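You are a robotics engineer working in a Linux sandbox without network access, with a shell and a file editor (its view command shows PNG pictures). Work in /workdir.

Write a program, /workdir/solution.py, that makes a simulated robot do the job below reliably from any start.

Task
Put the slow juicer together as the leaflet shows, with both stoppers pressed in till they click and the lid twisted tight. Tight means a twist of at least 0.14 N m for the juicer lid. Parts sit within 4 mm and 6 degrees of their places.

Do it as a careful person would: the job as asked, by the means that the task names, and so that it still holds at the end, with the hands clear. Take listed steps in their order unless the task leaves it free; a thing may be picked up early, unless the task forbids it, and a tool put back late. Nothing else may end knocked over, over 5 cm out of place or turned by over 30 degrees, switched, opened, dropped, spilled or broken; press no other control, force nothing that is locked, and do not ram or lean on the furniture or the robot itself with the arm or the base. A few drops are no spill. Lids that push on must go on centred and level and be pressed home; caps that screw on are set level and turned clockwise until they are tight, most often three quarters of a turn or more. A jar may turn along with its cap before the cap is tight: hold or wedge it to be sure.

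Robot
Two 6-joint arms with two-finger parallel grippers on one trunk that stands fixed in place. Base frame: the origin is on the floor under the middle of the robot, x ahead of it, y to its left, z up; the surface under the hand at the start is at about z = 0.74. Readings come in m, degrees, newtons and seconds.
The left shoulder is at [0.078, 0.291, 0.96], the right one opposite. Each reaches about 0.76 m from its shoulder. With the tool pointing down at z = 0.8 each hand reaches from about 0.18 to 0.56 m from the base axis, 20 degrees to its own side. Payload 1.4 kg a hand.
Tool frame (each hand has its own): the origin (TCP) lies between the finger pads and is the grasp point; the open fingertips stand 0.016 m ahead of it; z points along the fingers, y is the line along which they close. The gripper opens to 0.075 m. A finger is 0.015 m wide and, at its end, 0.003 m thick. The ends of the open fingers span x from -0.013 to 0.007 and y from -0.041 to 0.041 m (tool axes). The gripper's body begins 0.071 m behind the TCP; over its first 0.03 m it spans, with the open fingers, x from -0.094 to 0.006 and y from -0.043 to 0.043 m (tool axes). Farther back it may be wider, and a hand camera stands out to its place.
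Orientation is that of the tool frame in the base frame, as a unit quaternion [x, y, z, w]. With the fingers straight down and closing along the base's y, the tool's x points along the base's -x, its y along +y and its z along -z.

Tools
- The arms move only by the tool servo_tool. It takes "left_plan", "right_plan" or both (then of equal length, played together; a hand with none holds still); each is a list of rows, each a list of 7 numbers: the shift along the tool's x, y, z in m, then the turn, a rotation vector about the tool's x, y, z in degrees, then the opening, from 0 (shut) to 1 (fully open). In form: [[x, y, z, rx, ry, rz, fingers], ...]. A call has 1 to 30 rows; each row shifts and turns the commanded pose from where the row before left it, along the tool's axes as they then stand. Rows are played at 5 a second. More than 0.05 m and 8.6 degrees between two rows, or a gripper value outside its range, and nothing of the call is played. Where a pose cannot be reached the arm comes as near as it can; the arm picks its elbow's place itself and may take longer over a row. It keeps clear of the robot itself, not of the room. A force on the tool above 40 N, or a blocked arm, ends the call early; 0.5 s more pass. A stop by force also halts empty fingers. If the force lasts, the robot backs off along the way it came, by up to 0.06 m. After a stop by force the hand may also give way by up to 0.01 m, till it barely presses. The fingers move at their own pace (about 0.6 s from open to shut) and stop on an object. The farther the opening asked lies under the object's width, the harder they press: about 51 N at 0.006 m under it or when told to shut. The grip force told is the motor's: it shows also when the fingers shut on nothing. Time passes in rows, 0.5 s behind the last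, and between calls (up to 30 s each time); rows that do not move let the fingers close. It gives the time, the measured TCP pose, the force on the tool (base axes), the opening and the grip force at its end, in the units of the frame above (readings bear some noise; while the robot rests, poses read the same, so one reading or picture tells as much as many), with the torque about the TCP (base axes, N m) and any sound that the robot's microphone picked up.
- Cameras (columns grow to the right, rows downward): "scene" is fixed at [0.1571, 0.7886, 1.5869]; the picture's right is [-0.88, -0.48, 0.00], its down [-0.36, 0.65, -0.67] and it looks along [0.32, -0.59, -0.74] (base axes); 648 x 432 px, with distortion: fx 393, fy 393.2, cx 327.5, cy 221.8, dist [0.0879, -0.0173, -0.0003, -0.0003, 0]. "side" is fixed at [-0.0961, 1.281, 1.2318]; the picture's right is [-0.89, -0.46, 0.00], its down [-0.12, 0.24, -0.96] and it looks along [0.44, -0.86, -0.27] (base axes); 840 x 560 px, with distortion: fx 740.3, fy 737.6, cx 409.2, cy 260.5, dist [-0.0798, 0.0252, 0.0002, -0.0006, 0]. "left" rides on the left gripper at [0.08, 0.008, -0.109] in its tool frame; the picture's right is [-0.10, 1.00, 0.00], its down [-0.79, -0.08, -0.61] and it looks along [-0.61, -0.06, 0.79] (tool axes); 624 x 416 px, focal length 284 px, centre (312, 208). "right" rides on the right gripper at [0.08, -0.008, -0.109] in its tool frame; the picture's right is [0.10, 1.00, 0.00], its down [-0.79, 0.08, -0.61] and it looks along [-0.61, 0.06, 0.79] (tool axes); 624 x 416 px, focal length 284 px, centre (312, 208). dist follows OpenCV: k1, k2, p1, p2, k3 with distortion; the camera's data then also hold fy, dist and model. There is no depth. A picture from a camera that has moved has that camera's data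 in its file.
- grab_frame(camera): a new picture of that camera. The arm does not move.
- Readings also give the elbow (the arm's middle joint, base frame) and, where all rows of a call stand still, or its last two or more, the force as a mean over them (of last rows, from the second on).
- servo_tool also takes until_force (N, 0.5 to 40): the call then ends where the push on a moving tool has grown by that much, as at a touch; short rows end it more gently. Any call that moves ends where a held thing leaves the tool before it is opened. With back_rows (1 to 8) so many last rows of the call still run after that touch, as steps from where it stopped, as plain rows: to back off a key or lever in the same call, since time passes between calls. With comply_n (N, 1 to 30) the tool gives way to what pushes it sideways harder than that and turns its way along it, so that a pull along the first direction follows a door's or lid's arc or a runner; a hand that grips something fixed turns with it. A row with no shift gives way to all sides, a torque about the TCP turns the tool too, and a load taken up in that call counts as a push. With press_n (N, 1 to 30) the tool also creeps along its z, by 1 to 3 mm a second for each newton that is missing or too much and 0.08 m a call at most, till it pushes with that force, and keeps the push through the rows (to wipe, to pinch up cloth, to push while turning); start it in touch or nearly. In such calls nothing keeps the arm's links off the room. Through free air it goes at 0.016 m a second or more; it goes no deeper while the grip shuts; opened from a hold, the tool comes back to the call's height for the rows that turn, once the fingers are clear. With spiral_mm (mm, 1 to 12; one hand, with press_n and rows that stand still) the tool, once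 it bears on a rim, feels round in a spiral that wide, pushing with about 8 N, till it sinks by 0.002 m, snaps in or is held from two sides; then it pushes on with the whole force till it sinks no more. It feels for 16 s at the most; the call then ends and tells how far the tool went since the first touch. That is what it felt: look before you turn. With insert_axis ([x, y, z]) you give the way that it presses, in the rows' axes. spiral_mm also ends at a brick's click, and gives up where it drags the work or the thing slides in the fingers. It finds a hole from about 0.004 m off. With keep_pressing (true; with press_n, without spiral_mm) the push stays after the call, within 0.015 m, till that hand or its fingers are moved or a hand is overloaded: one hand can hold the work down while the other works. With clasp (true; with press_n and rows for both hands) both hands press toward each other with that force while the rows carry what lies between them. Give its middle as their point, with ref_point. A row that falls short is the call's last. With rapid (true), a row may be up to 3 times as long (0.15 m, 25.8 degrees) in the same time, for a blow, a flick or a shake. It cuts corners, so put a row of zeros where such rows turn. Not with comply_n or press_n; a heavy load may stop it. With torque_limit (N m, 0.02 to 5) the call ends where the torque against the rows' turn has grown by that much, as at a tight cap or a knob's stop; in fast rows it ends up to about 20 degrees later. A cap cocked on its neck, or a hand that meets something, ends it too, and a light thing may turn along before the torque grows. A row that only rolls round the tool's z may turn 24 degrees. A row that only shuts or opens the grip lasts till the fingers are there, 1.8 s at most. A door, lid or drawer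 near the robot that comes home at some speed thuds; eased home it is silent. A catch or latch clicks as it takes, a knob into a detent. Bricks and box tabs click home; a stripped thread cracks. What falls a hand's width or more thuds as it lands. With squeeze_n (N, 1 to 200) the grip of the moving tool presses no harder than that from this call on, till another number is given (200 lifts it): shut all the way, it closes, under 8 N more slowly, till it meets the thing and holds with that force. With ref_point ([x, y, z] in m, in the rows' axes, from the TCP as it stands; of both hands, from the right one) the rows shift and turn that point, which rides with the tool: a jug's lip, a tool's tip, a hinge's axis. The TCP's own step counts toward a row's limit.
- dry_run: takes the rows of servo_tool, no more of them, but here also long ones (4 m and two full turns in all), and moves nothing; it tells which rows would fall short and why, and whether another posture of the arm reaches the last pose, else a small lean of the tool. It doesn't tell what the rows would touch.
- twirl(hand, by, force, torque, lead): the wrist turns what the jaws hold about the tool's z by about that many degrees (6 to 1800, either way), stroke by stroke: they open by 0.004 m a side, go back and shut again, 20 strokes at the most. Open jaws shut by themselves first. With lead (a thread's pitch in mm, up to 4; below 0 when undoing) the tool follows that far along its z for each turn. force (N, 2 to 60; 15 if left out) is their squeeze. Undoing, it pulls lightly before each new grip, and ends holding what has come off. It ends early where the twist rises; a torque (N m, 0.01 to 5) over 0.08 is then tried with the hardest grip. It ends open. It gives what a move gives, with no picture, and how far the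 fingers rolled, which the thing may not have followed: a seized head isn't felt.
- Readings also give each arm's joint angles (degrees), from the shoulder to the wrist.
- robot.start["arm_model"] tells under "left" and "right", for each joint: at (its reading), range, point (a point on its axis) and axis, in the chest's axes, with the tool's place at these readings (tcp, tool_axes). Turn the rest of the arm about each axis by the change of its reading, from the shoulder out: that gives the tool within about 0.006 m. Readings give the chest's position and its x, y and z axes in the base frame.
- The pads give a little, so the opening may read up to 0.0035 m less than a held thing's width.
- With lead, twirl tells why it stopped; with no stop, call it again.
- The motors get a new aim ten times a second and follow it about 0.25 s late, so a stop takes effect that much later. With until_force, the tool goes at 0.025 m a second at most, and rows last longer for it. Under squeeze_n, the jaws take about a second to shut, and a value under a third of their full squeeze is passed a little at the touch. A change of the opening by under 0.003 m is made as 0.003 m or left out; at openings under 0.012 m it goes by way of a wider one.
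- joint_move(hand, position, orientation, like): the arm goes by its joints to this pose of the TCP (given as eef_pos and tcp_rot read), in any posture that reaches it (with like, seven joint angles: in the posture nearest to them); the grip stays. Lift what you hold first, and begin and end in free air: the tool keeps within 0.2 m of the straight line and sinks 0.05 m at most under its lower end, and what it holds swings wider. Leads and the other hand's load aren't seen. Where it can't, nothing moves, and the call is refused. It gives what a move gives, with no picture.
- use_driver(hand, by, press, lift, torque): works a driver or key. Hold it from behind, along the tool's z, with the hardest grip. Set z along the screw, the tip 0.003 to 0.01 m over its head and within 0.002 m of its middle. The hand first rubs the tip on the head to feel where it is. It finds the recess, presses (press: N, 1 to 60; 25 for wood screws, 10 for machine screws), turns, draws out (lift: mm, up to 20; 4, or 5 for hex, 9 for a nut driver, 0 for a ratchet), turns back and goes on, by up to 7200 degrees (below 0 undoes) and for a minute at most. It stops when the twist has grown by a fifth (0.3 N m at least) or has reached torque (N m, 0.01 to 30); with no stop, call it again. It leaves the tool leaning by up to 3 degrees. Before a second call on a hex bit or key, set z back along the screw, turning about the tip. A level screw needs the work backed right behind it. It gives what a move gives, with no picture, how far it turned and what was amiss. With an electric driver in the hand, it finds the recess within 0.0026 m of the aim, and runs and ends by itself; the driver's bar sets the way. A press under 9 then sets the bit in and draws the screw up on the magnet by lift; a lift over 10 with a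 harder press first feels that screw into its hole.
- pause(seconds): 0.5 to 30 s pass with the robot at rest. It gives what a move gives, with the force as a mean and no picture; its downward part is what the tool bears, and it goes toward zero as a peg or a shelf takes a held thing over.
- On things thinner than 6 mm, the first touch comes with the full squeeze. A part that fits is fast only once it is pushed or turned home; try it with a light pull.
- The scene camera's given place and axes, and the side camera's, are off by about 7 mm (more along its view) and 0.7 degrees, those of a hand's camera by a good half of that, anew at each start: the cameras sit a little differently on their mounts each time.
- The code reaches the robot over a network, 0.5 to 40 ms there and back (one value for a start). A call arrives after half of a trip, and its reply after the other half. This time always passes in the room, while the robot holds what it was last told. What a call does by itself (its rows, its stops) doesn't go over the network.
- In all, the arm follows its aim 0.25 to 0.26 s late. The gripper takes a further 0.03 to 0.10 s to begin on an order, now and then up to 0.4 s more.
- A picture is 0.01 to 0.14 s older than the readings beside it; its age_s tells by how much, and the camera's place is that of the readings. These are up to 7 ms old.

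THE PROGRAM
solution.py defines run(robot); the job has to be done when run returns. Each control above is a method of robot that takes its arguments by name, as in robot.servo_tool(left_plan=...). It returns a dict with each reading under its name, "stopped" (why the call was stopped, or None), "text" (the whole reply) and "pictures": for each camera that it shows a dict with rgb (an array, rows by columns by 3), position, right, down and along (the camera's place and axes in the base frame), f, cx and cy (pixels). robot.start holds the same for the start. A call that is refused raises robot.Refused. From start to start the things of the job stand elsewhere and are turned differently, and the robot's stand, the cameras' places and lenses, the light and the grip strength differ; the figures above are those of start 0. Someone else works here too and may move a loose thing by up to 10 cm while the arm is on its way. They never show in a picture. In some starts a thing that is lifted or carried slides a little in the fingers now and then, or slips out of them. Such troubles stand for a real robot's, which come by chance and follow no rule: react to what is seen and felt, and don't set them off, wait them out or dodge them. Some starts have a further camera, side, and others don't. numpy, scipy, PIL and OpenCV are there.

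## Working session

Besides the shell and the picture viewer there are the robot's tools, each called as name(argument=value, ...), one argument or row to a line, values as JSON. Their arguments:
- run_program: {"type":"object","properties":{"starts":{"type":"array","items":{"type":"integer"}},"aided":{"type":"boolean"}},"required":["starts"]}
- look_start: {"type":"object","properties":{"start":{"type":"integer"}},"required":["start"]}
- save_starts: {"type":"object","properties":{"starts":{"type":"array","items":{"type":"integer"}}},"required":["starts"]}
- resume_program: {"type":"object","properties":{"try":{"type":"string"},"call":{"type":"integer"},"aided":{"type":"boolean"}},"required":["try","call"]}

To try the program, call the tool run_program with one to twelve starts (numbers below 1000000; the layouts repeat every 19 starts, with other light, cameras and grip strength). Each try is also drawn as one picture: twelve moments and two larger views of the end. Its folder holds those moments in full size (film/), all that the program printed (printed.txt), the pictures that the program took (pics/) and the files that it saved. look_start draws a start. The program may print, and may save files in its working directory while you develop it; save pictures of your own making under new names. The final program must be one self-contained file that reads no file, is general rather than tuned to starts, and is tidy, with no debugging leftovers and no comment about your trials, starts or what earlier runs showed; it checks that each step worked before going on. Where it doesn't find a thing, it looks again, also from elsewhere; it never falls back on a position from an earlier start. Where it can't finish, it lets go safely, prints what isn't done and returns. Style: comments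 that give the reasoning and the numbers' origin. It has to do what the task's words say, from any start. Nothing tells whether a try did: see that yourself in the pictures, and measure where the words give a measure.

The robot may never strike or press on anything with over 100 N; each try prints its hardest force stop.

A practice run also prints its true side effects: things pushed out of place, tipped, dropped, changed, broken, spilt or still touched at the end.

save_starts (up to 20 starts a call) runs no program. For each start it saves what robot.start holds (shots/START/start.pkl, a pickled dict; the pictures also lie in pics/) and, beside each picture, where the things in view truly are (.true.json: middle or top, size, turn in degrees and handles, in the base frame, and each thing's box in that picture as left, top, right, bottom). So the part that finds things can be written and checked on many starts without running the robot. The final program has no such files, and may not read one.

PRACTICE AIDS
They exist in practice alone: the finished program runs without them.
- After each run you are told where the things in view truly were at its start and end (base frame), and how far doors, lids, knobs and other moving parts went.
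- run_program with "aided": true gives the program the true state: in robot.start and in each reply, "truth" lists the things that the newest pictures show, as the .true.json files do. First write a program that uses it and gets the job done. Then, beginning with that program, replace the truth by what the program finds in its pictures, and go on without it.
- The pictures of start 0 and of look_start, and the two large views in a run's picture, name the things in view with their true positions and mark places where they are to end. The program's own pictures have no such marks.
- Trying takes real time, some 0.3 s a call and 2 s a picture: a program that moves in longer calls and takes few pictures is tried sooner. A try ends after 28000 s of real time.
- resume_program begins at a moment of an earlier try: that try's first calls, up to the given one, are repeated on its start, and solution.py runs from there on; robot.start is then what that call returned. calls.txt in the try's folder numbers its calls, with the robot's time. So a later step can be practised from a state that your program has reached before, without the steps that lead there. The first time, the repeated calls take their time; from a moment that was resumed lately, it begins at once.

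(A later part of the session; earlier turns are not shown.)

```bash
cd /workdir; cat src/g_plan.py dev/build.py dev/aid.py dev/rec.py dev/exp6.py dev/exp7.py dev/run8.py dev/pics.py dev/view.py truthlib.py
```

```text
# ---------------------------------------------------------------------------
# Choosing hand and grip. The arms are short for this table, so most grips have to be tilted.
# ---------------------------------------------------------------------------

TILTS = np.arange(-10, 86, 5) * DEG
HEADINGS = np.arange(0, 360, 10) * DEG
PAD, PAD_RADIUS = np.array([-2, 0, 9]) * MM, 7.5 * MM  # the largest circle on a fingertip, in tool axes
Grip = namedtuple("Grip", "tool width cost")  # the tool's pose in the part's axes, at heading 0


def grips_for(part):
    grips = []
    for rank, (wall, width, lowest) in enumerate(np.array(part.step.grips) * MM):
        for offset in sorted({-wall, wall}):
            for tilt in TILTS:
                height = lowest + PAD_RADIUS * (np.cos(tilt) + abs(np.sin(tilt)))
                tool = tool_at(0, offset, height, 0, tilt) @ shift(*-PAD)
                # At about 25 degrees the camera has a good view of both the part and what lies below it.
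                grips.append(Grip(tool, width, rank + ((tilt - 25 * DEG) / (40 * DEG)) ** 2))
    return grips


def backed_off(tool, distance):
    """The empty hand comes and goes halfway between upright and along its fingers."""
    away = unit([0, 0, 1] - tool[..., :3, Z]) * distance
    return shift(*np.moveaxis(away, -1, 0)) @ tool


def opening_for(grip, spare):
    return min(grip.width + 2 * spare, FULL_GAP)


def stance_costs(hand, part, pose, grips, rise, spare):
    """Cost of taking or leaving the part at this pose, for each grip and heading; infinite where it can't be.

    The hand has to fit there open by spare a side, to back off, and to rise with the part."""
    costs = np.full((len(grips), len(HEADINGS)), np.inf)
    tools = pose @ turn(Z, HEADINGS) @ np.array([grip.tool for grip in grips])[:, None]
    widths = np.array([grip.width for grip in grips])
    for grip in {grip.width: grip for grip in grips}.values():
        g, h = np.nonzero((widths == grip.width)[:, None] & (hand.joints_for(tools)[1] > 0))
        room, gap = np.full(len(g), np.inf), np.full(len(g), np.inf)
        moves = [(backed_off, distance * MM) for distance in (0, 12, 28, 50)]
        moves += [(raised, height) for height in np.linspace(rise, 0, int(rise / 0.03) + 1, endpoint=False)]
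        for move, distance in moves:
            if not len(g):
                break
            q, joint_room = hand.joints_for(move(tools[g, h], distance))
            if move is raised:
                free = hand.clearance(q, grip.width, skip=[part])
            else:
                free = hand.clearance(q, opening_for(grip, spare), skip=[part], extra=[(part.shape, pose)])
            room, gap = np.minimum(room, joint_room), np.minimum(gap, free)
            keep = (room > 0) & (gap > 1 * MM)
            g, h, room, gap = g[keep], h[keep], room[keep], gap[keep]
        swivel = hand.joints_for(tools[g, h])[0][:, 4:] - [np.pi / 2, 0]
        costs[g, h] = (3 * np.exp(-room / (4 * DEG)) + 6 * np.exp(-gap / (2.5 * MM)) + 0.3 * (swivel ** 2).sum(1))
    return costs


def raised(pose, height):
    return shift(z=height) @ pose


def seat_of(part):
    """The part's final pose. Only base and bowl have a yaw that counts."""
    return part.world.parts[part.step.support].pose() @ shift(part.step.x * MM, 0, part.step.z * MM)


Carry = namedtuple("Carry", "hand grip heading yaw goal cost")  # goal None: the seat; yaw is added to the goal's


def best_carry(hand, part, grips, take, leave, goal):
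    """The cheapest way to join a stance for taking and one for leaving."""
    own = np.array([grip.cost for grip in grips])[:, None]
    if part.name == "bowl":
        total = own + take + leave
        g, h = np.unravel_index(total.argmin(), total.shape)
        return Carry(hand, grips[g], HEADINGS[h], 0, goal, total[g, h])
    total = own[:, 0] + take.min(1) + leave.min(1)
    g = total.argmin()
    heading = HEADINGS[take[g].argmin()]
    return Carry(hand, grips[g], heading, HEADINGS[leave[g].argmin()] - heading, goal, total[g])


def plan_carry(part):
    grips, carries = grips_for(part), []
    for hand in part.world.arms:
        take = stance_costs(hand, part, part.pose(), grips, 0.04, 9 * MM)
        leave = stance_costs(hand, part, seat_of(part), grips, (part.step.over + 15) * MM, 5 * MM)
        carries.append(best_carry(hand, part, grips, take, leave, None))
    return min(carries, key=lambda carry: carry.cost)

import sys,glob
def source(tail=None):
    s=''.join(open(f).read() for f in sorted(glob.glob('/workdir/src/?_*.py')))
    for t in (tail or []):
        if '@' in t:
            import pickle,zlib,base64
            r,n=t.split('@');d=pickle.load(open(f'/workdir/runs/{r}/log.pkl','rb'));n=int(n);m=d['marks'][n];m['call']=n
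            last=[e[2] for e in d['log'][:n] if 'left_eef_pos' in e[2]]
            m['start']={**d['start'],**(last[-1] if last else {}),'pictures':{k:None for k in d['start']['pictures']}};m['truth']=m['start'].get('truth')
            s+='\nMARK=%r\n'%base64.b64encode(zlib.compress(pickle.dumps(m)))
        else: s+='\n'+open(f'/workdir/dev/{t}.py').read()
    return s
def load(*tail):
    import types
    open('/workdir/tmp/sol.py','w').write(source(tail));sys.path.insert(0,'/workdir/tmp');import sol;return sol
if __name__=='__main__':
    open('/workdir/solution.py','w').write(source(sys.argv[1:]).rstrip()+'\n');print(len(source(sys.argv[1:]).splitlines()),'lines')
NAMES={'juicer base':'base','juice cup':'juice cup','pulp cup':'pulp cup','cup sieve':'sieve','juicer bowl':'bowl','shaft seal':'seal','wiper cage':'cage','juicing screen':'screen','auger':'auger','hopper':'hopper','pusher':'pusher','juicer lid':'lid'}
np.set_printoptions(precision=1,suppress=True,linewidth=220)
def true_poses(truth):
    out={};st=['pulp stopper','juice stopper']
    for t in truth:
        n=st.pop(0) if t['name']=='spout stopper' else NAMES.get(t['name'])
        if n: out[n]=shift(t['centre'][0],t['centre'][1],t['foot_top_z'][0])@turn(Z,t['yaw']*DEG)
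    return out
def draw_fits(rgb,fits,z=1.5):
    im=cv2.resize(rgb[:,:,::-1],None,fx=z,fy=z,interpolation=cv2.INTER_CUBIC)
    for f in fits:
        if not hasattr(f,'edges'): continue
        uv=f.edges.view.pixels(apply(f.pose,f.edges.points))
        for u,c,w in zip(uv,f.credit,f.edges.weights):
            cv2.circle(im,tuple(np.round(((u+.5)*z-.5)*4).astype(int).tolist()),3,(0,0,255) if c<.25 else (0,255,0) if w==1 else (255,255,0),-1,cv2.LINE_AA,2)
        cv2.putText(im,'%.2f'%f.quality,tuple((uv.mean(0)*z).astype(int).tolist()),0,.5,(0,255,255) if getattr(f,'good',1) else (255,0,255),1)
    return im
import pickle,time
class Rec:
    """records replies; gives the truth for printing"""
    def __init__(s,robot):
        s.robot=robot;s.start=robot.start;s.log=[];s.truth=robot.start.get('truth');s.n=0;s.pic=0;s.marks={}
    def __getattr__(s,name):
        f=getattr(s.robot,name)
        def call(**k):
            r=f(**k);s.n+=1
            if r.get('pictures'): s.pic+=1
            if r.get('truth'): s.truth=r['truth']
            odd={a:b for a,b in r.items() if not a.startswith(('left_','right_')) and 'allow a turn' not in a and not a.startswith('stop') and a not in('taken','time','text','pictures','truth','stopped','chest position','chest axes')}
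            if odd or r.get('stopped'): print('   [%d]'%s.n,(r.get('stopped') or '')[:110],odd or '')
            c={a:b for a,b in r.items() if a!='pictures'}
            c['pictures']={n:{a:(cv2.imencode('.png',b)[1] if a=='rgb' else b) for a,b in p.items()} for n,p in r.get('pictures',{}).items()}
            s.log.append((name,k,c));return r
        return call
    def save(s,**more): pickle.dump(dict(start=s.start,log=s.log,marks=s.marks,**more),open('log.pkl','wb'))
def true_of(rec,part):
    ts=[t for t in rec.truth if NAMES.get(t['name'])==part.name or ('stopper' in part.name and 'stopper' in t['name'])]
    return min(ts,key=lambda t:norm(np.array(t['centre'])-part.pose()[:3,3])) if ts else None
def report(rec,part,tag='',fit=None,hand=None):
    b=part.world.base;s='%-9s [%d]'%(tag,rec.n)
    st=step_between(seat_of(part),part.pose()) if part.step else np.zeros(6)
    d=part.pose()[:3,3]-seat_of(part)[:3,3]
    s+=' est-seat %s lean %.1f'%(d*1000,lean_of(part.pose())/DEG) if norm(d[:2])<.03 else ''
    if rec.truth:
        t,tb=true_of(rec,part),true_of(rec,b)
        if t and tb:
            e=apply(part.pose(),[0,0,part.shape.height/2])-apply(b.pose(),[0,0,.0785])-(np.array(t['centre'])-tb['centre'])
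            s+=' err %s true foot %.0f tilt %s yaw %s'%(e*1000,(t['foot_top_z'][0]-TABLE)*1000,t['tilt'],t['yaw'])
    if fit is not None: s+=' q %.2f n %d jar %.0f'%(fit.quality,fit.support,getattr(fit,'jar',-1))
    if hand: s+=' gap %.1f F %s'%(hand.gap*1000,hand.force.round(0))
    print(s)

def mark(rec,W):
    nm=lambda p:p and p.name
    rec.marks[rec.n]=dict(state=W.state.copy(),cov=W.covariance.copy(),fix=[p for s_,p in W.fixtures],
        parts={n:dict({k:v for k,v in vars(p).items() if k not in('world','shape','step','parent')},parent=nm(p.parent)) for n,p in W.parts.items()},
        arms={a.name:dict(aim=a.aim,opening=a.opening,q_seen=a.q_seen,load=nm(a.load)) for a in W.arms})
def restore(rec):
    import base64,zlib
    m=pickle.loads(zlib.decompress(base64.b64decode(MARK)));rec.n=m['call'];rec.log=[('x',{},{'pictures':{}})]*rec.n
    rec.start=dict(m['start'],**{k:v for k,v in rec.start.items() if k!='pictures'});rec.truth=rec.truth or m['truth']
    W=World(rec);W.state=m['state'];W.covariance=m['cov'];by={**W.parts,**{a.name:a for a in W.arms},None:None}
    for n,d in m['parts'].items(): vars(W.parts[n]).update(d,parent=by[d['parent']])
    for a in W.arms: d=m['arms'][a.name];vars(a).update(d,load=by[d['load']])
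    return W
SURVEY=[(.22,.18,1.01,10,10),(.25,.34,1.01,30,5),(.24,.47,1.01,-30,20),(.40,.40,1.01,-30,25),(.46,.25,1.03,10,25),(.46,.10,1.05,-20,28)]
def park(h): h.travel(h.joints_for(tool_at(.22,.5*h.side,1.02,30*DEG*h.side,15*DEG))[0])
def begin(rec):
    W=World(rec)
    for n,T in true_poses(rec.truth).items(): W.parts[n].put(T,spread(2,.15,.15,1),play=spread(3,.2,.2,3))
    for h in W.arms:
        v=W.view(h.name,rec.start['pictures'][h.name]);W.fit_fingers(v);W.study(v)
    for h in W.arms: h.opening=.004;park(h)
    for h in W.arms:
        for x,y,z,a,t in SURVEY:
            h.travel(h.joints_for(tool_at(x,y*h.side,z,a*DEG*h.side,t*DEG))[0]);h.look()
        park(h)
    return W
def take(rec,part,c):
    h=c.hand;gp=lambda:part.pose()@turn(Z,c.heading)@c.grip.tool
    h.opening=opening_for(c.grip,9*MM)
    h.travel(h.joints_for(backed_off(gp(),.05))[0])
    for d in (.022,0,None):
        f=h.look(part)[part]
        if f.quality<.3:
            report(rec,part,'near',f);rec.pause(seconds=2);t=true_of(rec,part);print('MOVED',t['centre']);part.put(shift(*t['centre'][:2],TABLE)@turn(Z,t['yaw']*DEG),spread(2,.15,.15,2));h.slide(raised(h.pose(),.05));return False
        if d is not None: h.slide(backed_off(gp(),d))
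    h.settle(gp(),1*MM)
    h.fingers(0,squeeze_n=part.step.squeeze)
    part.put(part.pose(),spread(1.5,1.5,1.5,1.5),h);h.load=part;before=part.rest.copy()
    h.slide(raised(h.pose(),.04));f=h.look(part)[part]
    report(rec,part,'lifted',f,h);print('      shift in hand',step_between(before,inv(h.pose())@part.pose())/[MM,MM,MM,DEG,DEG,DEG])
    return True
def tool_for(part,c,height): return raised(seat_of(part),height)@turn(Z,c.yaw)@inv(part.pose())@c.hand.pose()
def bring(rec,part,c):
    h=c.hand;S=part.step
    h.travel(h.joints_for(tool_for(part,c,(S.over+15)*MM))[0]);f=h.look(part)[part];report(rec,part,'over',f)
    h.slide(tool_for(part,c,(S.entry+4)*MM))
    f=h.look(part)[part]
    h.settle(tool_for(part,c,(S.entry+4)*MM))
    report(rec,part,'entry',f,h)
def lower(rec,part,c,to=-1,force=8):
    h=c.hand
    ok=h.slide(tool_for(part,c,to*MM),pace=4*MM,until_force=force);f=h.look(part)[part];report(rec,part,'down',f,h);return ok
def let_go(rec,part,c):
    h=c.hand;W=part.world
    h.fingers(opening_for(c.grip,5*MM));h.load=None
    part.put(part.pose(),spread(1.5,2.5,1.5,1.5),W.parts[part.step.support],spread(1,1,1,1))
    h.slide(backed_off(h.pose(),.05));f=h.look(part)[part];report(rec,part,'left',f)
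def one(rec,W,n):
    part=W.parts[n]
    mark(rec,W)
    while True:
        c=plan_carry(part);print('==',n,c.hand.name,'tilt %.0f cost %.1f'%(np.arccos(-c.grip.tool[2,2])/DEG,c.cost),'call',rec.n)
        if not np.isfinite(c.cost): raise Trouble('no plan')
        if norm(c.hand.other.pose()[:2,3]-[.22,.5*c.hand.other.side])>.05: park(c.hand.other)
        if take(rec,part,c): return part,c
def guarded(body):
    def run(robot):
        rec=Rec(robot);t0=time.time();box={}
        try: body(rec,box)
        except Exception:
            import traceback;print(traceback.format_exc()[-700:])
        rec.save();print('calls',rec.n,'pics',rec.pic,'real %.0f cpu %.0f'%(time.time()-t0,time.process_time()))
    return run
CORNER=np.array([5.5,0,16.5])*MM
def foot(rec,part):
    t=true_of(rec,part);return '%s %.0f/%s'%(part.name[:5],(t['foot_top_z'][0]-TABLE)*1000,t['tilt']) if t else '?'
def probe(rec,h,d,n,watch,fmax=28,stop=None):
    for i in range(n):
        h.play([shift(*d)@h.aim]*2);print('   ',rec.n,'F',h.force.round(0),'lag',(h.aim-h.reading)[:3,3]*1000,'z %.1f'%((h.pose()[2,3]-TABLE)*1000),*[foot(rec,p) for p in watch])
        if norm(h.force)>fmax or stop and stop(): break
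def press_seal(rec,W,h):
    s=W.parts['seal'];R=h.pose().copy();R[:3,3]=0
    at=lambda up:shift(*s.pose()[:3,3])@shift(z=s.shape.height+up)@R@shift(*-CORNER)
    h.opening=18*MM;h.slide(at(8*MM));h.look(s);h.settle(at(6*MM))
    probe(rec,h,[0,0,-3*MM],18,[s,W.parts['bowl']],22)
    h.aim=h.reading;h.slide(raised(h.pose(),.01));s.put(shift(*s.pose()[:2,3],true_of(rec,s)['foot_top_z'][0]),spread(1.5,2,1,1),W.base);h.slide(backed_off(h.pose(),.05));f=h.look(s)[s];report(rec,s,'pressed',f)
def line(rec,h,tag,*watch):
    b=np.array(true_of(rec,h.world.base)['centre'])
    print('  ',tag,rec.n,'F',h.force.round(0),'gap %.1f'%(h.gap*1000),'tcp',(h.pose()[:3,3]-[*h.world.base.pose()[:2,3],TABLE])*1000,*[foot(rec,p)+str(((np.array(true_of(rec,p)['centre'])-b)[:2]*1000).round()) for p in watch])
def flatten(rec,W,h):
    s=W.parts['seal'];R=h.pose().copy();R[:3,3]=0
    at=lambda up:seat_of(s)[:3,3][None,0]*0+shift(*seat_of(s)[:3,3])@shift(z=s.shape.height+up)@R@shift(*-CORNER)
    h.slide(at(9*MM));h.fingers(18*MM);h.look(s);h.settle(at(7*MM));line(rec,h,'above',s)
    h.slide(at(0),pace=3*MM,until_force=4);line(rec,h,'touch',s)
    h.slide(at(0),pace=3*MM,push=(0,0,-14));line(rec,h,'flat',s)
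    h.slide(at(8*MM));line(rec,h,'up',s)
def longest_arc(hand,part):
    grips=grips_for(part);ok=np.isfinite(stance_costs(hand,part,seat_of(part),grips,0,5*MM));best=(0,)
    for g,row in zip(grips,ok):
        for a in range(36):
            n=next((k for k in range(36) if not row[(a-k)%36]),36)
            if n>best[0]: best=(n,g,HEADINGS[a])
    return best
def about(pose,angle,tool): p=shift(*pose[:3,3]);return p@turn(Z,angle)@inv(p)@tool
def tfoot(rec,p): return (true_of(rec,p)['foot_top_z'][0]-TABLE)*1000
@guarded
def run(rec,box):
    W=World(rec)
    for h in W.arms: h.opening=.004;park(h)
    for n in W.room_cameras: rec.grab_frame(camera=n)
    for h in W.arms:
        for x,y,z,a,t in SURVEY:
            h.travel(h.joints_for(tool_at(x,y*h.side,z,a*DEG*h.side,t*DEG))[0]);rec.grab_frame(camera=h.name)
        park(h)
import sys,pickle,cv2,numpy as np;sys.path.insert(0,'dev')
from view import *
d=pickle.load(open(f'runs/{sys.argv[1]}/log.pkl','rb'));ims=[]
crop=eval(sys.argv[4]) if len(sys.argv)>4 else (0,624,0,416,1)
for i,(n,k,r) in enumerate(d['log'],1):
    if r['pictures'] and i in eval(sys.argv[2]):
        for c,p in r['pictures'].items():
            im=cv2.imdecode(p['rgb'],1)[:,:,::-1]
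            if c in('left','right'): im=im[crop[2]:crop[3],crop[0]:crop[1]][::-1,::-1]
            ims.append(lab(cv2.resize(im,None,fx=crop[4],fy=crop[4],interpolation=cv2.INTER_CUBIC),f'{i} {c}'))
grid(ims,int(sys.argv[3]),'tmp/a.png');print(len(ims))
import cv2,numpy as np
def grid(ims,n,path):
    h=max(i.shape[0] for i in ims);w=max(i.shape[1] for i in ims)
    ims=[cv2.copyMakeBorder(i,0,h-i.shape[0],0,w-i.shape[1],cv2.BORDER_CONSTANT) for i in ims]
    while len(ims)%n: ims.append(ims[0]*0)
    cv2.imwrite(path,np.vstack([np.hstack(ims[r:r+n]) for r in range(0,len(ims),n)]))
def lab(im,t,s=0.6):
    im=np.ascontiguousarray(im);cv2.putText(im,str(t),(3,16),0,s,(0,0,0),3);cv2.putText(im,str(t),(3,16),0,s,(0,255,255),1);return im
import json,glob
def truth(i):
    d={}
    for f in glob.glob(f'/workdir/shots/{i}/pics/*.true.json'):
        for t in json.load(open(f))['things']:
            d[(t['name'],tuple(t['centre']))]=t
    return [d[k] for k in sorted(d)]
```

run_program(
  starts=[29,30,31,32,33,34,35,36,37],
  aided=true,
)

```text
start 29: the program ran to its end; ended at 42 s after 30 calls; force stops 0; side effects: none; picture: runs/018_start29/film.png
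truly, at the start (base frame, m): juicer base middle [0.549, 0.17, 0.818], turned 5.0 degrees; juice cup middle [0.407, -0.197, 0.783], turned -62.0 degrees; pulp cup middle [0.318, 0.246, 0.783], turned -34.0 degrees; cup sieve middle [0.344, 0.061, 0.752], turned -75.0 degrees; juicer bowl middle [0.53, 0.393, 0.769], turned -171.0 degrees; shaft seal middle [0.366, -0.106, 0.744], turned 148.0 degrees; wiper cage middle [0.33, 0.37, 0.773], turned 70.0 degrees; juicing screen middle [0.334, 0.601, 0.779], turned -145.0 degrees; auger middle [0.405, -0.358, 0.784], turned -77.0 degrees; hopper middle [0.548, -0.307, 0.762], turned -163.0 degrees; pusher middle [0.374, -0.03, 0.788], turned -5.0 degrees; spout stopper middle [0.555, 0.052, 0.75], turned -156.0 degrees; spout stopper middle [0.476, 0.017, 0.75], turned 45.0 degrees; juicer lid middle [0.533, -0.141, 0.792], turned 14.0 degrees
truly, at the end (base frame, m): juicer base middle [0.549, 0.17, 0.818], turned 5.0 degrees; juice cup middle [0.407, -0.197, 0.783], turned -62.0 degrees; pulp cup middle [0.318, 0.246, 0.783], turned -34.0 degrees; cup sieve middle [0.344, 0.061, 0.752], turned -75.0 degrees; juicer bowl middle [0.53, 0.393, 0.769], turned -171.0 degrees; shaft seal middle [0.366, -0.106, 0.744], turned 148.0 degrees; wiper cage middle [0.33, 0.37, 0.773], turned 70.0 degrees; juicing screen middle [0.334, 0.601, 0.779], turned -145.0 degrees; auger middle [0.405, -0.358, 0.784], turned -77.0 degrees; hopper middle [0.548, -0.307, 0.762], turned -163.0 degrees; pusher middle [0.374, -0.03, 0.788], turned -5.0 degrees; spout stopper middle [0.555, 0.052, 0.75], turned -156.0 degrees; spout stopper middle [0.476, 0.017, 0.75], turned 45.0 degrees; juicer lid middle [0.533, -0.141, 0.792], turned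 14.0 degrees
calls 30 pics 14 real 29 cpu 1

start 30: the program ran to its end; ended at 42 s after 30 calls; force stops 0; side effects: none; picture: runs/018_start30/film.png
truly, at the start (base frame, m): juicer base middle [0.501, 0.04, 0.818], turned -89.0 degrees; juice cup middle [0.355, -0.394, 0.783], turned -177.0 degrees; pulp cup middle [0.367, 0.052, 0.783], turned -112.0 degrees; cup sieve middle [0.373, -0.115, 0.752], turned 153.0 degrees; juicer bowl middle [0.577, 0.321, 0.769], turned -111.0 degrees; shaft seal middle [0.282, 0.148, 0.744], turned 118.0 degrees; wiper cage middle [0.342, 0.299, 0.773], turned -119.0 degrees; juicing screen middle [0.376, 0.461, 0.779], turned -4.0 degrees; auger middle [0.301, -0.22, 0.784], turned 60.0 degrees; hopper middle [0.564, -0.391, 0.762], turned 162.0 degrees; pusher middle [0.275, -0.052, 0.788], turned -124.0 degrees; spout stopper middle [0.388, -0.201, 0.75], turned -2.0 degrees; spout stopper middle [0.271, -0.118, 0.75], turned -99.0 degrees; juicer lid middle [0.541, -0.208, 0.792], turned 24.0 degrees
truly, at the end (base frame, m): juicer base middle [0.501, 0.04, 0.818], turned -89.0 degrees; juice cup middle [0.355, -0.394, 0.783], turned -177.0 degrees; pulp cup middle [0.367, 0.052, 0.783], turned -112.0 degrees; cup sieve middle [0.373, -0.115, 0.752], turned 153.0 degrees; juicer bowl middle [0.577, 0.321, 0.769], turned -111.0 degrees; shaft seal middle [0.282, 0.148, 0.744], turned 118.0 degrees; wiper cage middle [0.342, 0.299, 0.773], turned -119.0 degrees; juicing screen middle [0.376, 0.461, 0.779], turned -4.0 degrees; auger middle [0.301, -0.22, 0.784], turned 60.0 degrees; hopper middle [0.564, -0.391, 0.762], turned 162.0 degrees; pusher middle [0.275, -0.052, 0.788],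 turned -124.0 degrees; spout stopper middle [0.388, -0.201, 0.75], turned -2.0 degrees; spout stopper middle [0.271, -0.118, 0.75], turned -99.0 degrees; juicer lid middle [0.541, -0.208, 0.792], turned 24.0 degrees
calls 30 pics 14 real 29 cpu 1

start 31: the program ran to its end; ended at 42 s after 30 calls; force stops 0; side effects: none; picture: runs/018_start31/film.png
truly, at the start (base frame, m): juicer base middle [0.57, 0.14, 0.818], turned -90.0 degrees; juice cup middle [0.439, -0.19, 0.783], turned -37.0 degrees; pulp cup middle [0.704, 0.134, 0.783], turned 145.0 degrees; cup sieve middle [0.416, 0.179, 0.752], turned 39.0 degrees; juicer bowl middle [0.615, 0.454, 0.769], turned -61.0 degrees; shaft seal middle [0.438, -0.082, 0.744], turned -57.0 degrees; wiper cage middle [0.416, 0.394, 0.773], turned -73.0 degrees; juicing screen middle [0.433, 0.543, 0.779], turned -90.0 degrees; auger middle [0.445, 0.022, 0.784], turned -72.0 degrees; hopper middle [0.653, -0.35, 0.762], turned 143.0 degrees; pusher middle [0.36, -0.238, 0.788], turned -87.0 degrees; spout stopper middle [0.522, -0.13, 0.75], turned 103.0 degrees; spout stopper middle [0.325, -0.167, 0.75], turned 29.0 degrees; juicer lid middle [0.639, -0.102, 0.792], turned -82.0 degrees
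truly, at the end (base frame, m): juicer base middle [0.57, 0.14, 0.818], turned -90.0 degrees; juice cup middle [0.439, -0.19, 0.783], turned -37.0 degrees; pulp cup middle [0.704, 0.134, 0.783], turned 145.0 degrees; cup sieve middle [0.416, 0.179, 0.752], turned 39.0 degrees; juicer bowl middle [0.615, 0.454, 0.769], turned -61.0 degrees; shaft seal middle [0.438, -0.082, 0.744], turned -57.0 degrees; wiper cage middle [0.416, 0.394, 0.773], turned -73.0 degrees; juicing screen middle [0.433, 0.543, 0.779], turned -90.0 degrees; auger middle [0.445, 0.022, 0.784], turned -72.0 degrees; hopper middle [0.653, -0.35, 0.762], turned 143.0 degrees; pusher middle [0.36, -0.238, 0.788], turned -87.0 degrees; spout stopper middle [0.522, -0.13, 0.75], turned 103.0 degrees; spout stopper middle [0.325, -0.167, 0.75], turned 29.0 degrees; juicer lid middle [0.639, -0.102, 0.792], turned -82.0 degrees
calls 30 pics 14 real 28 cpu 1

start 32: the program ran to its end; ended at 44 s after 30 calls; force stops 0; side effects: none; picture: runs/018_start32/film.png
truly, at the start (base frame, m): juicer base middle [0.57, -0.01, 0.818], turned -90.0 degrees; juice cup middle [0.473, -0.426, 0.783], turned -97.0 degrees; pulp cup middle [0.355, 0.111, 0.783], turned -87.0 degrees; cup sieve middle [0.427, -0.126, 0.752], turned -100.0 degrees; juicer bowl middle [0.807, 0.211, 0.769], turned 78.0 degrees; shaft seal middle [0.684, -0.133, 0.744], turned -140.0 degrees; wiper cage middle [0.482, 0.232, 0.773], turned 115.0 degrees; juicing screen middle [0.406, 0.391, 0.779], turned 70.0 degrees; auger middle [0.354, -0.284, 0.784], turned -87.0 degrees; hopper middle [0.63, -0.432, 0.762], turned 108.0 degrees; pusher middle [0.387, -0.418, 0.788], turned -179.0 degrees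; spout stopper middle [0.336, -0.122, 0.75], turned -151.0 degrees; spout stopper middle [0.359, 0.018, 0.75], turned 104.0 degrees; juicer lid middle [0.527, -0.26, 0.792], turned -170.0 degrees
truly, at the end (base frame, m): juicer base middle [0.57, -0.01, 0.818], turned -90.0 degrees; juice cup middle [0.473, -0.426, 0.783], turned -97.0 degrees; pulp cup middle [0.355, 0.111, 0.783], turned -87.0 degrees; cup sieve middle [0.427, -0.126, 0.752], turned -100.0 degrees; juicer bowl middle [0.807, 0.211, 0.769], turned 78.0 degrees; shaft seal middle [0.684, -0.133, 0.744], turned -140.0 degrees; wiper cage middle [0.482, 0.232, 0.773], turned 115.0 degrees; juicing screen middle [0.406, 0.391, 0.779], turned 70.0 degrees; auger middle [0.354, -0.284, 0.784], turned -87.0 degrees; hopper middle [0.63, -0.432, 0.762], turned 108.0 degrees; pusher middle [0.387, -0.418, 0.788], turned -179.0 degrees; spout stopper middle [0.336, -0.122, 0.75], turned -151.0 degrees; spout stopper middle [0.359, 0.018, 0.75], turned 104.0 degrees; juicer lid middle [0.527, -0.26, 0.792], turned -170.0 degrees
calls 30 pics 14 real 29 cpu 1

start 33: the program ran to its end; ended at 43 s after 30 calls; force stops 0; side effects: none; picture: runs/018_start33/film.png
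truly, at the start (base frame, m): juicer base middle [0.471, 0.059, 0.818], turned -86.0 degrees; juice cup middle [0.349, -0.299, 0.783], turned 127.0 degrees; pulp cup middle [0.234, 0.154, 0.783], turned 73.0 degrees; cup sieve middle [0.318, -0.031, 0.752], turned 171.0 degrees; juicer bowl middle [0.694, 0.221, 0.769], turned 48.0 degrees; shaft seal middle [0.45, -0.119, 0.744], turned 96.0 degrees; wiper cage middle [0.377, 0.28, 0.773], turned -72.0 degrees; juicing screen middle [0.423, 0.473, 0.779], turned -110.0 degrees; auger middle [0.397, -0.2, 0.784], turned -20.0 degrees; hopper middle [0.556, -0.367, 0.762], turned -18.0 degrees; pusher middle [0.299, -0.181, 0.788], turned -103.0 degrees; spout stopper middle [0.339, -0.124, 0.75], turned -73.0 degrees; spout stopper middle [0.422, -0.273, 0.75], turned -126.0 degrees; juicer lid middle [0.567, -0.202, 0.792], turned 99.0 degrees
truly, at the end (base frame, m): juicer base middle [0.471, 0.059, 0.818], turned -86.0 degrees; juice cup middle [0.349, -0.299, 0.783], turned 127.0 degrees; pulp cup middle [0.234, 0.154, 0.783], turned 73.0 degrees; cup sieve middle [0.318, -0.031, 0.752], turned 171.0 degrees; juicer bowl middle [0.694, 0.221, 0.769], turned 48.0 degrees; shaft seal middle [0.45, -0.119, 0.744], turned 96.0 degrees; wiper cage middle [0.377, 0.28, 0.773], turned -72.0 degrees; juicing screen middle [0.423, 0.473, 0.779], turned -110.0 degrees; auger middle [0.397, -0.2, 0.784], turned -20.0 degrees; hopper middle [0.556, -0.367, 0.762], turned -18.0 degrees; pusher middle [0.299, -0.181, 0.788], turned -103.0 degrees; spout stopper middle [0.339, -0.124, 0.75], turned -73.0 degrees; spout stopper middle [0.422, -0.273, 0.75], turned -126.0 degrees; juicer lid middle [0.567, -0.202, 0.792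], turned 99.0 degrees
calls 30 pics 14 real 28 cpu 1

start 34: the program ran to its end; ended at 42 s after 30 calls; force stops 0; side effects: none; picture: runs/018_start34/film.png
truly, at the start (base frame, m): juicer base middle [0.621, 0.042, 0.818], turned 1.0 degrees; juice cup middle [0.577, -0.338, 0.783], turned -75.0 degrees; pulp cup middle [0.326, -0.199, 0.783], turned -99.0 degrees; cup sieve middle [0.327, -0.054, 0.752], turned 159.0 degrees; juicer bowl middle [0.712, 0.285, 0.769], turned 178.0 degrees; shaft seal middle [0.419, -0.272, 0.744], turned -45.0 degrees; wiper cage middle [0.418, 0.274, 0.773], turned 5.0 degrees; juicing screen middle [0.49, 0.454, 0.779], turned -140.0 degrees; auger middle [0.365, 0.075, 0.784], turned 49.0 degrees; hopper middle [0.477, -0.485, 0.762], turned 124.0 degrees; pusher middle [0.492, -0.369, 0.788], turned 129.0 degrees; spout stopper middle [0.376, -0.394, 0.75], turned 72.0 degrees; spout stopper middle [0.353, -0.345, 0.75], turned 106.0 degrees; juicer lid middle [0.478, -0.131, 0.792], turned 97.0 degrees
truly, at the end (base frame, m): juicer base middle [0.621, 0.042, 0.818], turned 1.0 degrees; juice cup middle [0.577, -0.338, 0.783], turned -75.0 degrees; pulp cup middle [0.326, -0.199, 0.783], turned -99.0 degrees; cup sieve middle [0.327, -0.054, 0.752], turned 159.0 degrees; juicer bowl middle [0.712, 0.285, 0.769], turned 178.0 degrees; shaft seal middle [0.419, -0.272, 0.744], turned -45.0 degrees; wiper cage middle [0.418, 0.274, 0.773], turned 5.0 degrees; juicing screen middle [0.49, 0.454, 0.779], turned -140.0 degrees; auger middle [0.365, 0.075, 0.784], turned 49.0 degrees; hopper middle [0.477, -0.485, 0.762], turned 124.0 degrees; pusher middle [0.492, -0.369, 0.788],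 turned 129.0 degrees; spout stopper middle [0.376, -0.394, 0.75], turned 72.0 degrees; spout stopper middle [0.353, -0.345, 0.75], turned 106.0 degrees; juicer lid middle [0.478, -0.131, 0.792], turned 97.0 degrees
calls 30 pics 14 real 29 cpu 1

start 35: the program ran to its end; ended at 41 s after 30 calls; force stops 0; side effects: none; picture: runs/018_start35/film.png
truly, at the start (base frame, m): juicer base middle [0.583, 0.209, 0.818], turned 116.0 degrees; juice cup middle [0.268, -0.335, 0.783], turned -148.0 degrees; pulp cup middle [0.351, 0.226, 0.783], turned -70.0 degrees; cup sieve middle [0.262, 0.163, 0.752], turned 82.0 degrees; juicer bowl middle [0.623, 0.468, 0.769], turned 154.0 degrees; shaft seal middle [0.294, 0.09, 0.744], turned -56.0 degrees; wiper cage middle [0.326, 0.377, 0.773], turned -5.0 degrees; juicing screen middle [0.311, 0.542, 0.779], turned -179.0 degrees; auger middle [0.37, 0.022, 0.784], turned 108.0 degrees; hopper middle [0.453, -0.31, 0.762], turned -52.0 degrees; pusher middle [0.259, -0.014, 0.788], turned 37.0 degrees; spout stopper middle [0.342, -0.217, 0.75], turned -1.0 degrees; spout stopper middle [0.301, -0.172, 0.75], turned -12.0 degrees; juicer lid middle [0.503, -0.12, 0.792], turned 125.0 degrees
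truly, at the end (base frame, m): juicer base middle [0.583, 0.209, 0.818], turned 116.0 degrees; juice cup middle [0.268, -0.335, 0.783], turned -148.0 degrees; pulp cup middle [0.351, 0.226, 0.783], turned -70.0 degrees; cup sieve middle [0.262, 0.163, 0.752], turned 82.0 degrees; juicer bowl middle [0.623, 0.468, 0.769], turned 154.0 degrees; shaft seal middle [0.294, 0.09, 0.744], turned -56.0 degrees; wiper cage middle [0.326, 0.377, 0.773], turned -5.0 degrees; juicing screen middle [0.311, 0.542, 0.779], turned -179.0 degrees; auger middle [0.37, 0.022, 0.784], turned 108.0 degrees; hopper middle [0.453, -0.31, 0.762], turned -52.0 degrees; pusher middle [0.259, -0.014, 0.788], turned 37.0 degrees; spout stopper middle [0.342, -0.217, 0.75], turned -1.0 degrees; spout stopper middle [0.301, -0.172, 0.75], turned -12.0 degrees; juicer lid middle [0.503, -0.12, 0.792], turned 125.0 degrees
calls 30 pics 14 real 27 cpu 1

start 36: the program ran to its end; ended at 43 s after 30 calls; force stops 0; side effects: none; picture: runs/018_start36/film.png
truly, at the start (base frame, m): juicer base middle [0.472, -0.052, 0.818], turned -91.0 degrees; juice cup middle [0.389, -0.398, 0.783], turned -179.0 degrees; pulp cup middle [0.266, 0.02, 0.783], turned 123.0 degrees; cup sieve middle [0.322, -0.083, 0.752], turned 80.0 degrees; juicer bowl middle [0.663, 0.227, 0.769], turned 120.0 degrees; shaft seal middle [0.61, -0.133, 0.744], turned -36.0 degrees; wiper cage middle [0.379, 0.223, 0.773], turned -8.0 degrees; juicing screen middle [0.445, 0.359, 0.779], turned 29.0 degrees; auger middle [0.344, -0.168, 0.784], turned -10.0 degrees; hopper middle [0.625, -0.541, 0.762], turned -69.0 degrees; pusher middle [0.476, -0.496, 0.788], turned -47.0 degrees;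 spout stopper middle [0.323, -0.439, 0.75], turned -101.0 degrees; spout stopper middle [0.372, -0.315, 0.75], turned 73.0 degrees; juicer lid middle [0.566, -0.343, 0.792], turned -73.0 degrees
truly, at the end (base frame, m): juicer base middle [0.472, -0.052, 0.818], turned -91.0 degrees; juice cup middle [0.389, -0.398, 0.783], turned -179.0 degrees; pulp cup middle [0.266, 0.02, 0.783], turned 123.0 degrees; cup sieve middle [0.322, -0.083, 0.752], turned 80.0 degrees; juicer bowl middle [0.663, 0.227, 0.769], turned 120.0 degrees; shaft seal middle [0.61, -0.133, 0.744], turned -36.0 degrees; wiper cage middle [0.379, 0.223, 0.773], turned -8.0 degrees; juicing screen middle [0.445, 0.359, 0.779], turned 29.0 degrees; auger middle [0.344, -0.168, 0.784], turned -10.0 degrees; hopper middle [0.625, -0.541, 0.762], turned -69.0 degrees; pusher middle [0.476, -0.496, 0.788], turned -47.0 degrees; spout stopper middle [0.323, -0.439, 0.75], turned -101.0 degrees; spout stopper middle [0.372, -0.315, 0.75], turned 73.0 degrees; juicer lid middle [0.566, -0.343, 0.792], turned -73.0 degrees
calls 30 pics 14 real 31 cpu 1

start 37: the program ran to its end; ended at 43 s after 30 calls; force stops 0; side effects: none; picture: runs/018_start37/film.png
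truly, at the start (base frame, m): juicer base middle [0.512, 0.089, 0.818], turned -84.0 degrees; juice cup middle [0.249, -0.386, 0.783], turned 127.0 degrees; pulp cup middle [0.267, 0.166, 0.783], turned -101.0 degrees; cup sieve middle [0.234, -0.077, 0.752], turned 87.0 degrees; juicer bowl middle [0.494, 0.364, 0.769], turned 58.0 degrees; shaft seal middle [0.324, -0.345, 0.744], turned 54.0 degrees; wiper cage middle [0.306, 0.292, 0.773], turned 135.0 degrees; juicing screen middle [0.321, 0.055, 0.779], turned 177.0 degrees; auger middle [0.354, -0.057, 0.784], turned -173.0 degrees; hopper middle [0.475, -0.418, 0.762], turned 153.0 degrees; pusher middle [0.35, -0.167, 0.788], turned 102.0 degrees; spout stopper middle [0.41, -0.122, 0.75], turned 14.0 degrees; spout stopper middle [0.221, -0.213, 0.75], turned -45.0 degrees; juicer lid middle [0.474, -0.244, 0.792], turned -89.0 degrees; juicer leaflet middle [0.718, -0.155, 0.873], turned -89.0 degrees
truly, at the end (base frame, m): juicer base middle [0.512, 0.089, 0.818], turned -84.0 degrees; juice cup middle [0.249, -0.386, 0.783], turned 127.0 degrees; pulp cup middle [0.267, 0.166, 0.783], turned -101.0 degrees; cup sieve middle [0.234, -0.077, 0.752], turned 87.0 degrees; juicer bowl middle [0.494, 0.364, 0.769], turned 58.0 degrees; shaft seal middle [0.324, -0.345, 0.744], turned 54.0 degrees; wiper cage middle [0.306, 0.292, 0.773], turned 135.0 degrees; juicing screen middle [0.321, 0.055, 0.779], turned 177.0 degrees; auger middle [0.354, -0.057, 0.784], turned -173.0 degrees; hopper middle [0.475, -0.418, 0.762], turned 153.0 degrees; pusher middle [0.35, -0.167, 0.788], turned 102.0 degrees; spout stopper middle [0.41, -0.122, 0.75], turned 14.0 degrees; spout stopper middle [0.221, -0.213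, 0.75], turned -45.0 degrees; juicer lid middle [0.474, -0.244, 0.792], turned -89.0 degrees
calls 30 pics 14 real 30 cpu 1
```

```bash
cd /workdir; ls runs | tail -22 | tr '\n' ' '; ls -la runs/018_start34 | head; timeout 60 python3 dev/pics.py 018_start34 "range(100)" 4 "(0,624,0,416,0.75)"
```

```text
014_start7 015_start7 016_start7 017_start19 017_start20 017_start21 017_start22 017_start23 017_start24 017_start25 017_start26 017_start27 017_start28 018_start29 018_start30 018_start31 018_start32 018_start33 018_start34 018_start35 018_start36 018_start37 total 10416
drwxr-xr-x  4 agent agent    4096 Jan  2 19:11 .
drwxr-xr-x 44 agent agent    4096 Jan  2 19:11 ..
-rw-r--r--  1 agent agent     613 Jan  1  1970 calls.txt
drwxr-xr-x  2 agent agent    4096 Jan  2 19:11 film
-rw-r--r--  1 agent agent 1237786 Jan  1  1970 film.png
-rw-r--r--  1 agent agent 9328739 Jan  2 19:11 log.pkl
drwxr-xr-x  2 agent agent    4096 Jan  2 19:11 pics
-rw-r--r--  1 agent agent      31 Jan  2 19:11 printed.txt
-rw-r--r--  1 agent agent   65567 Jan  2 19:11 solution.py
14
```

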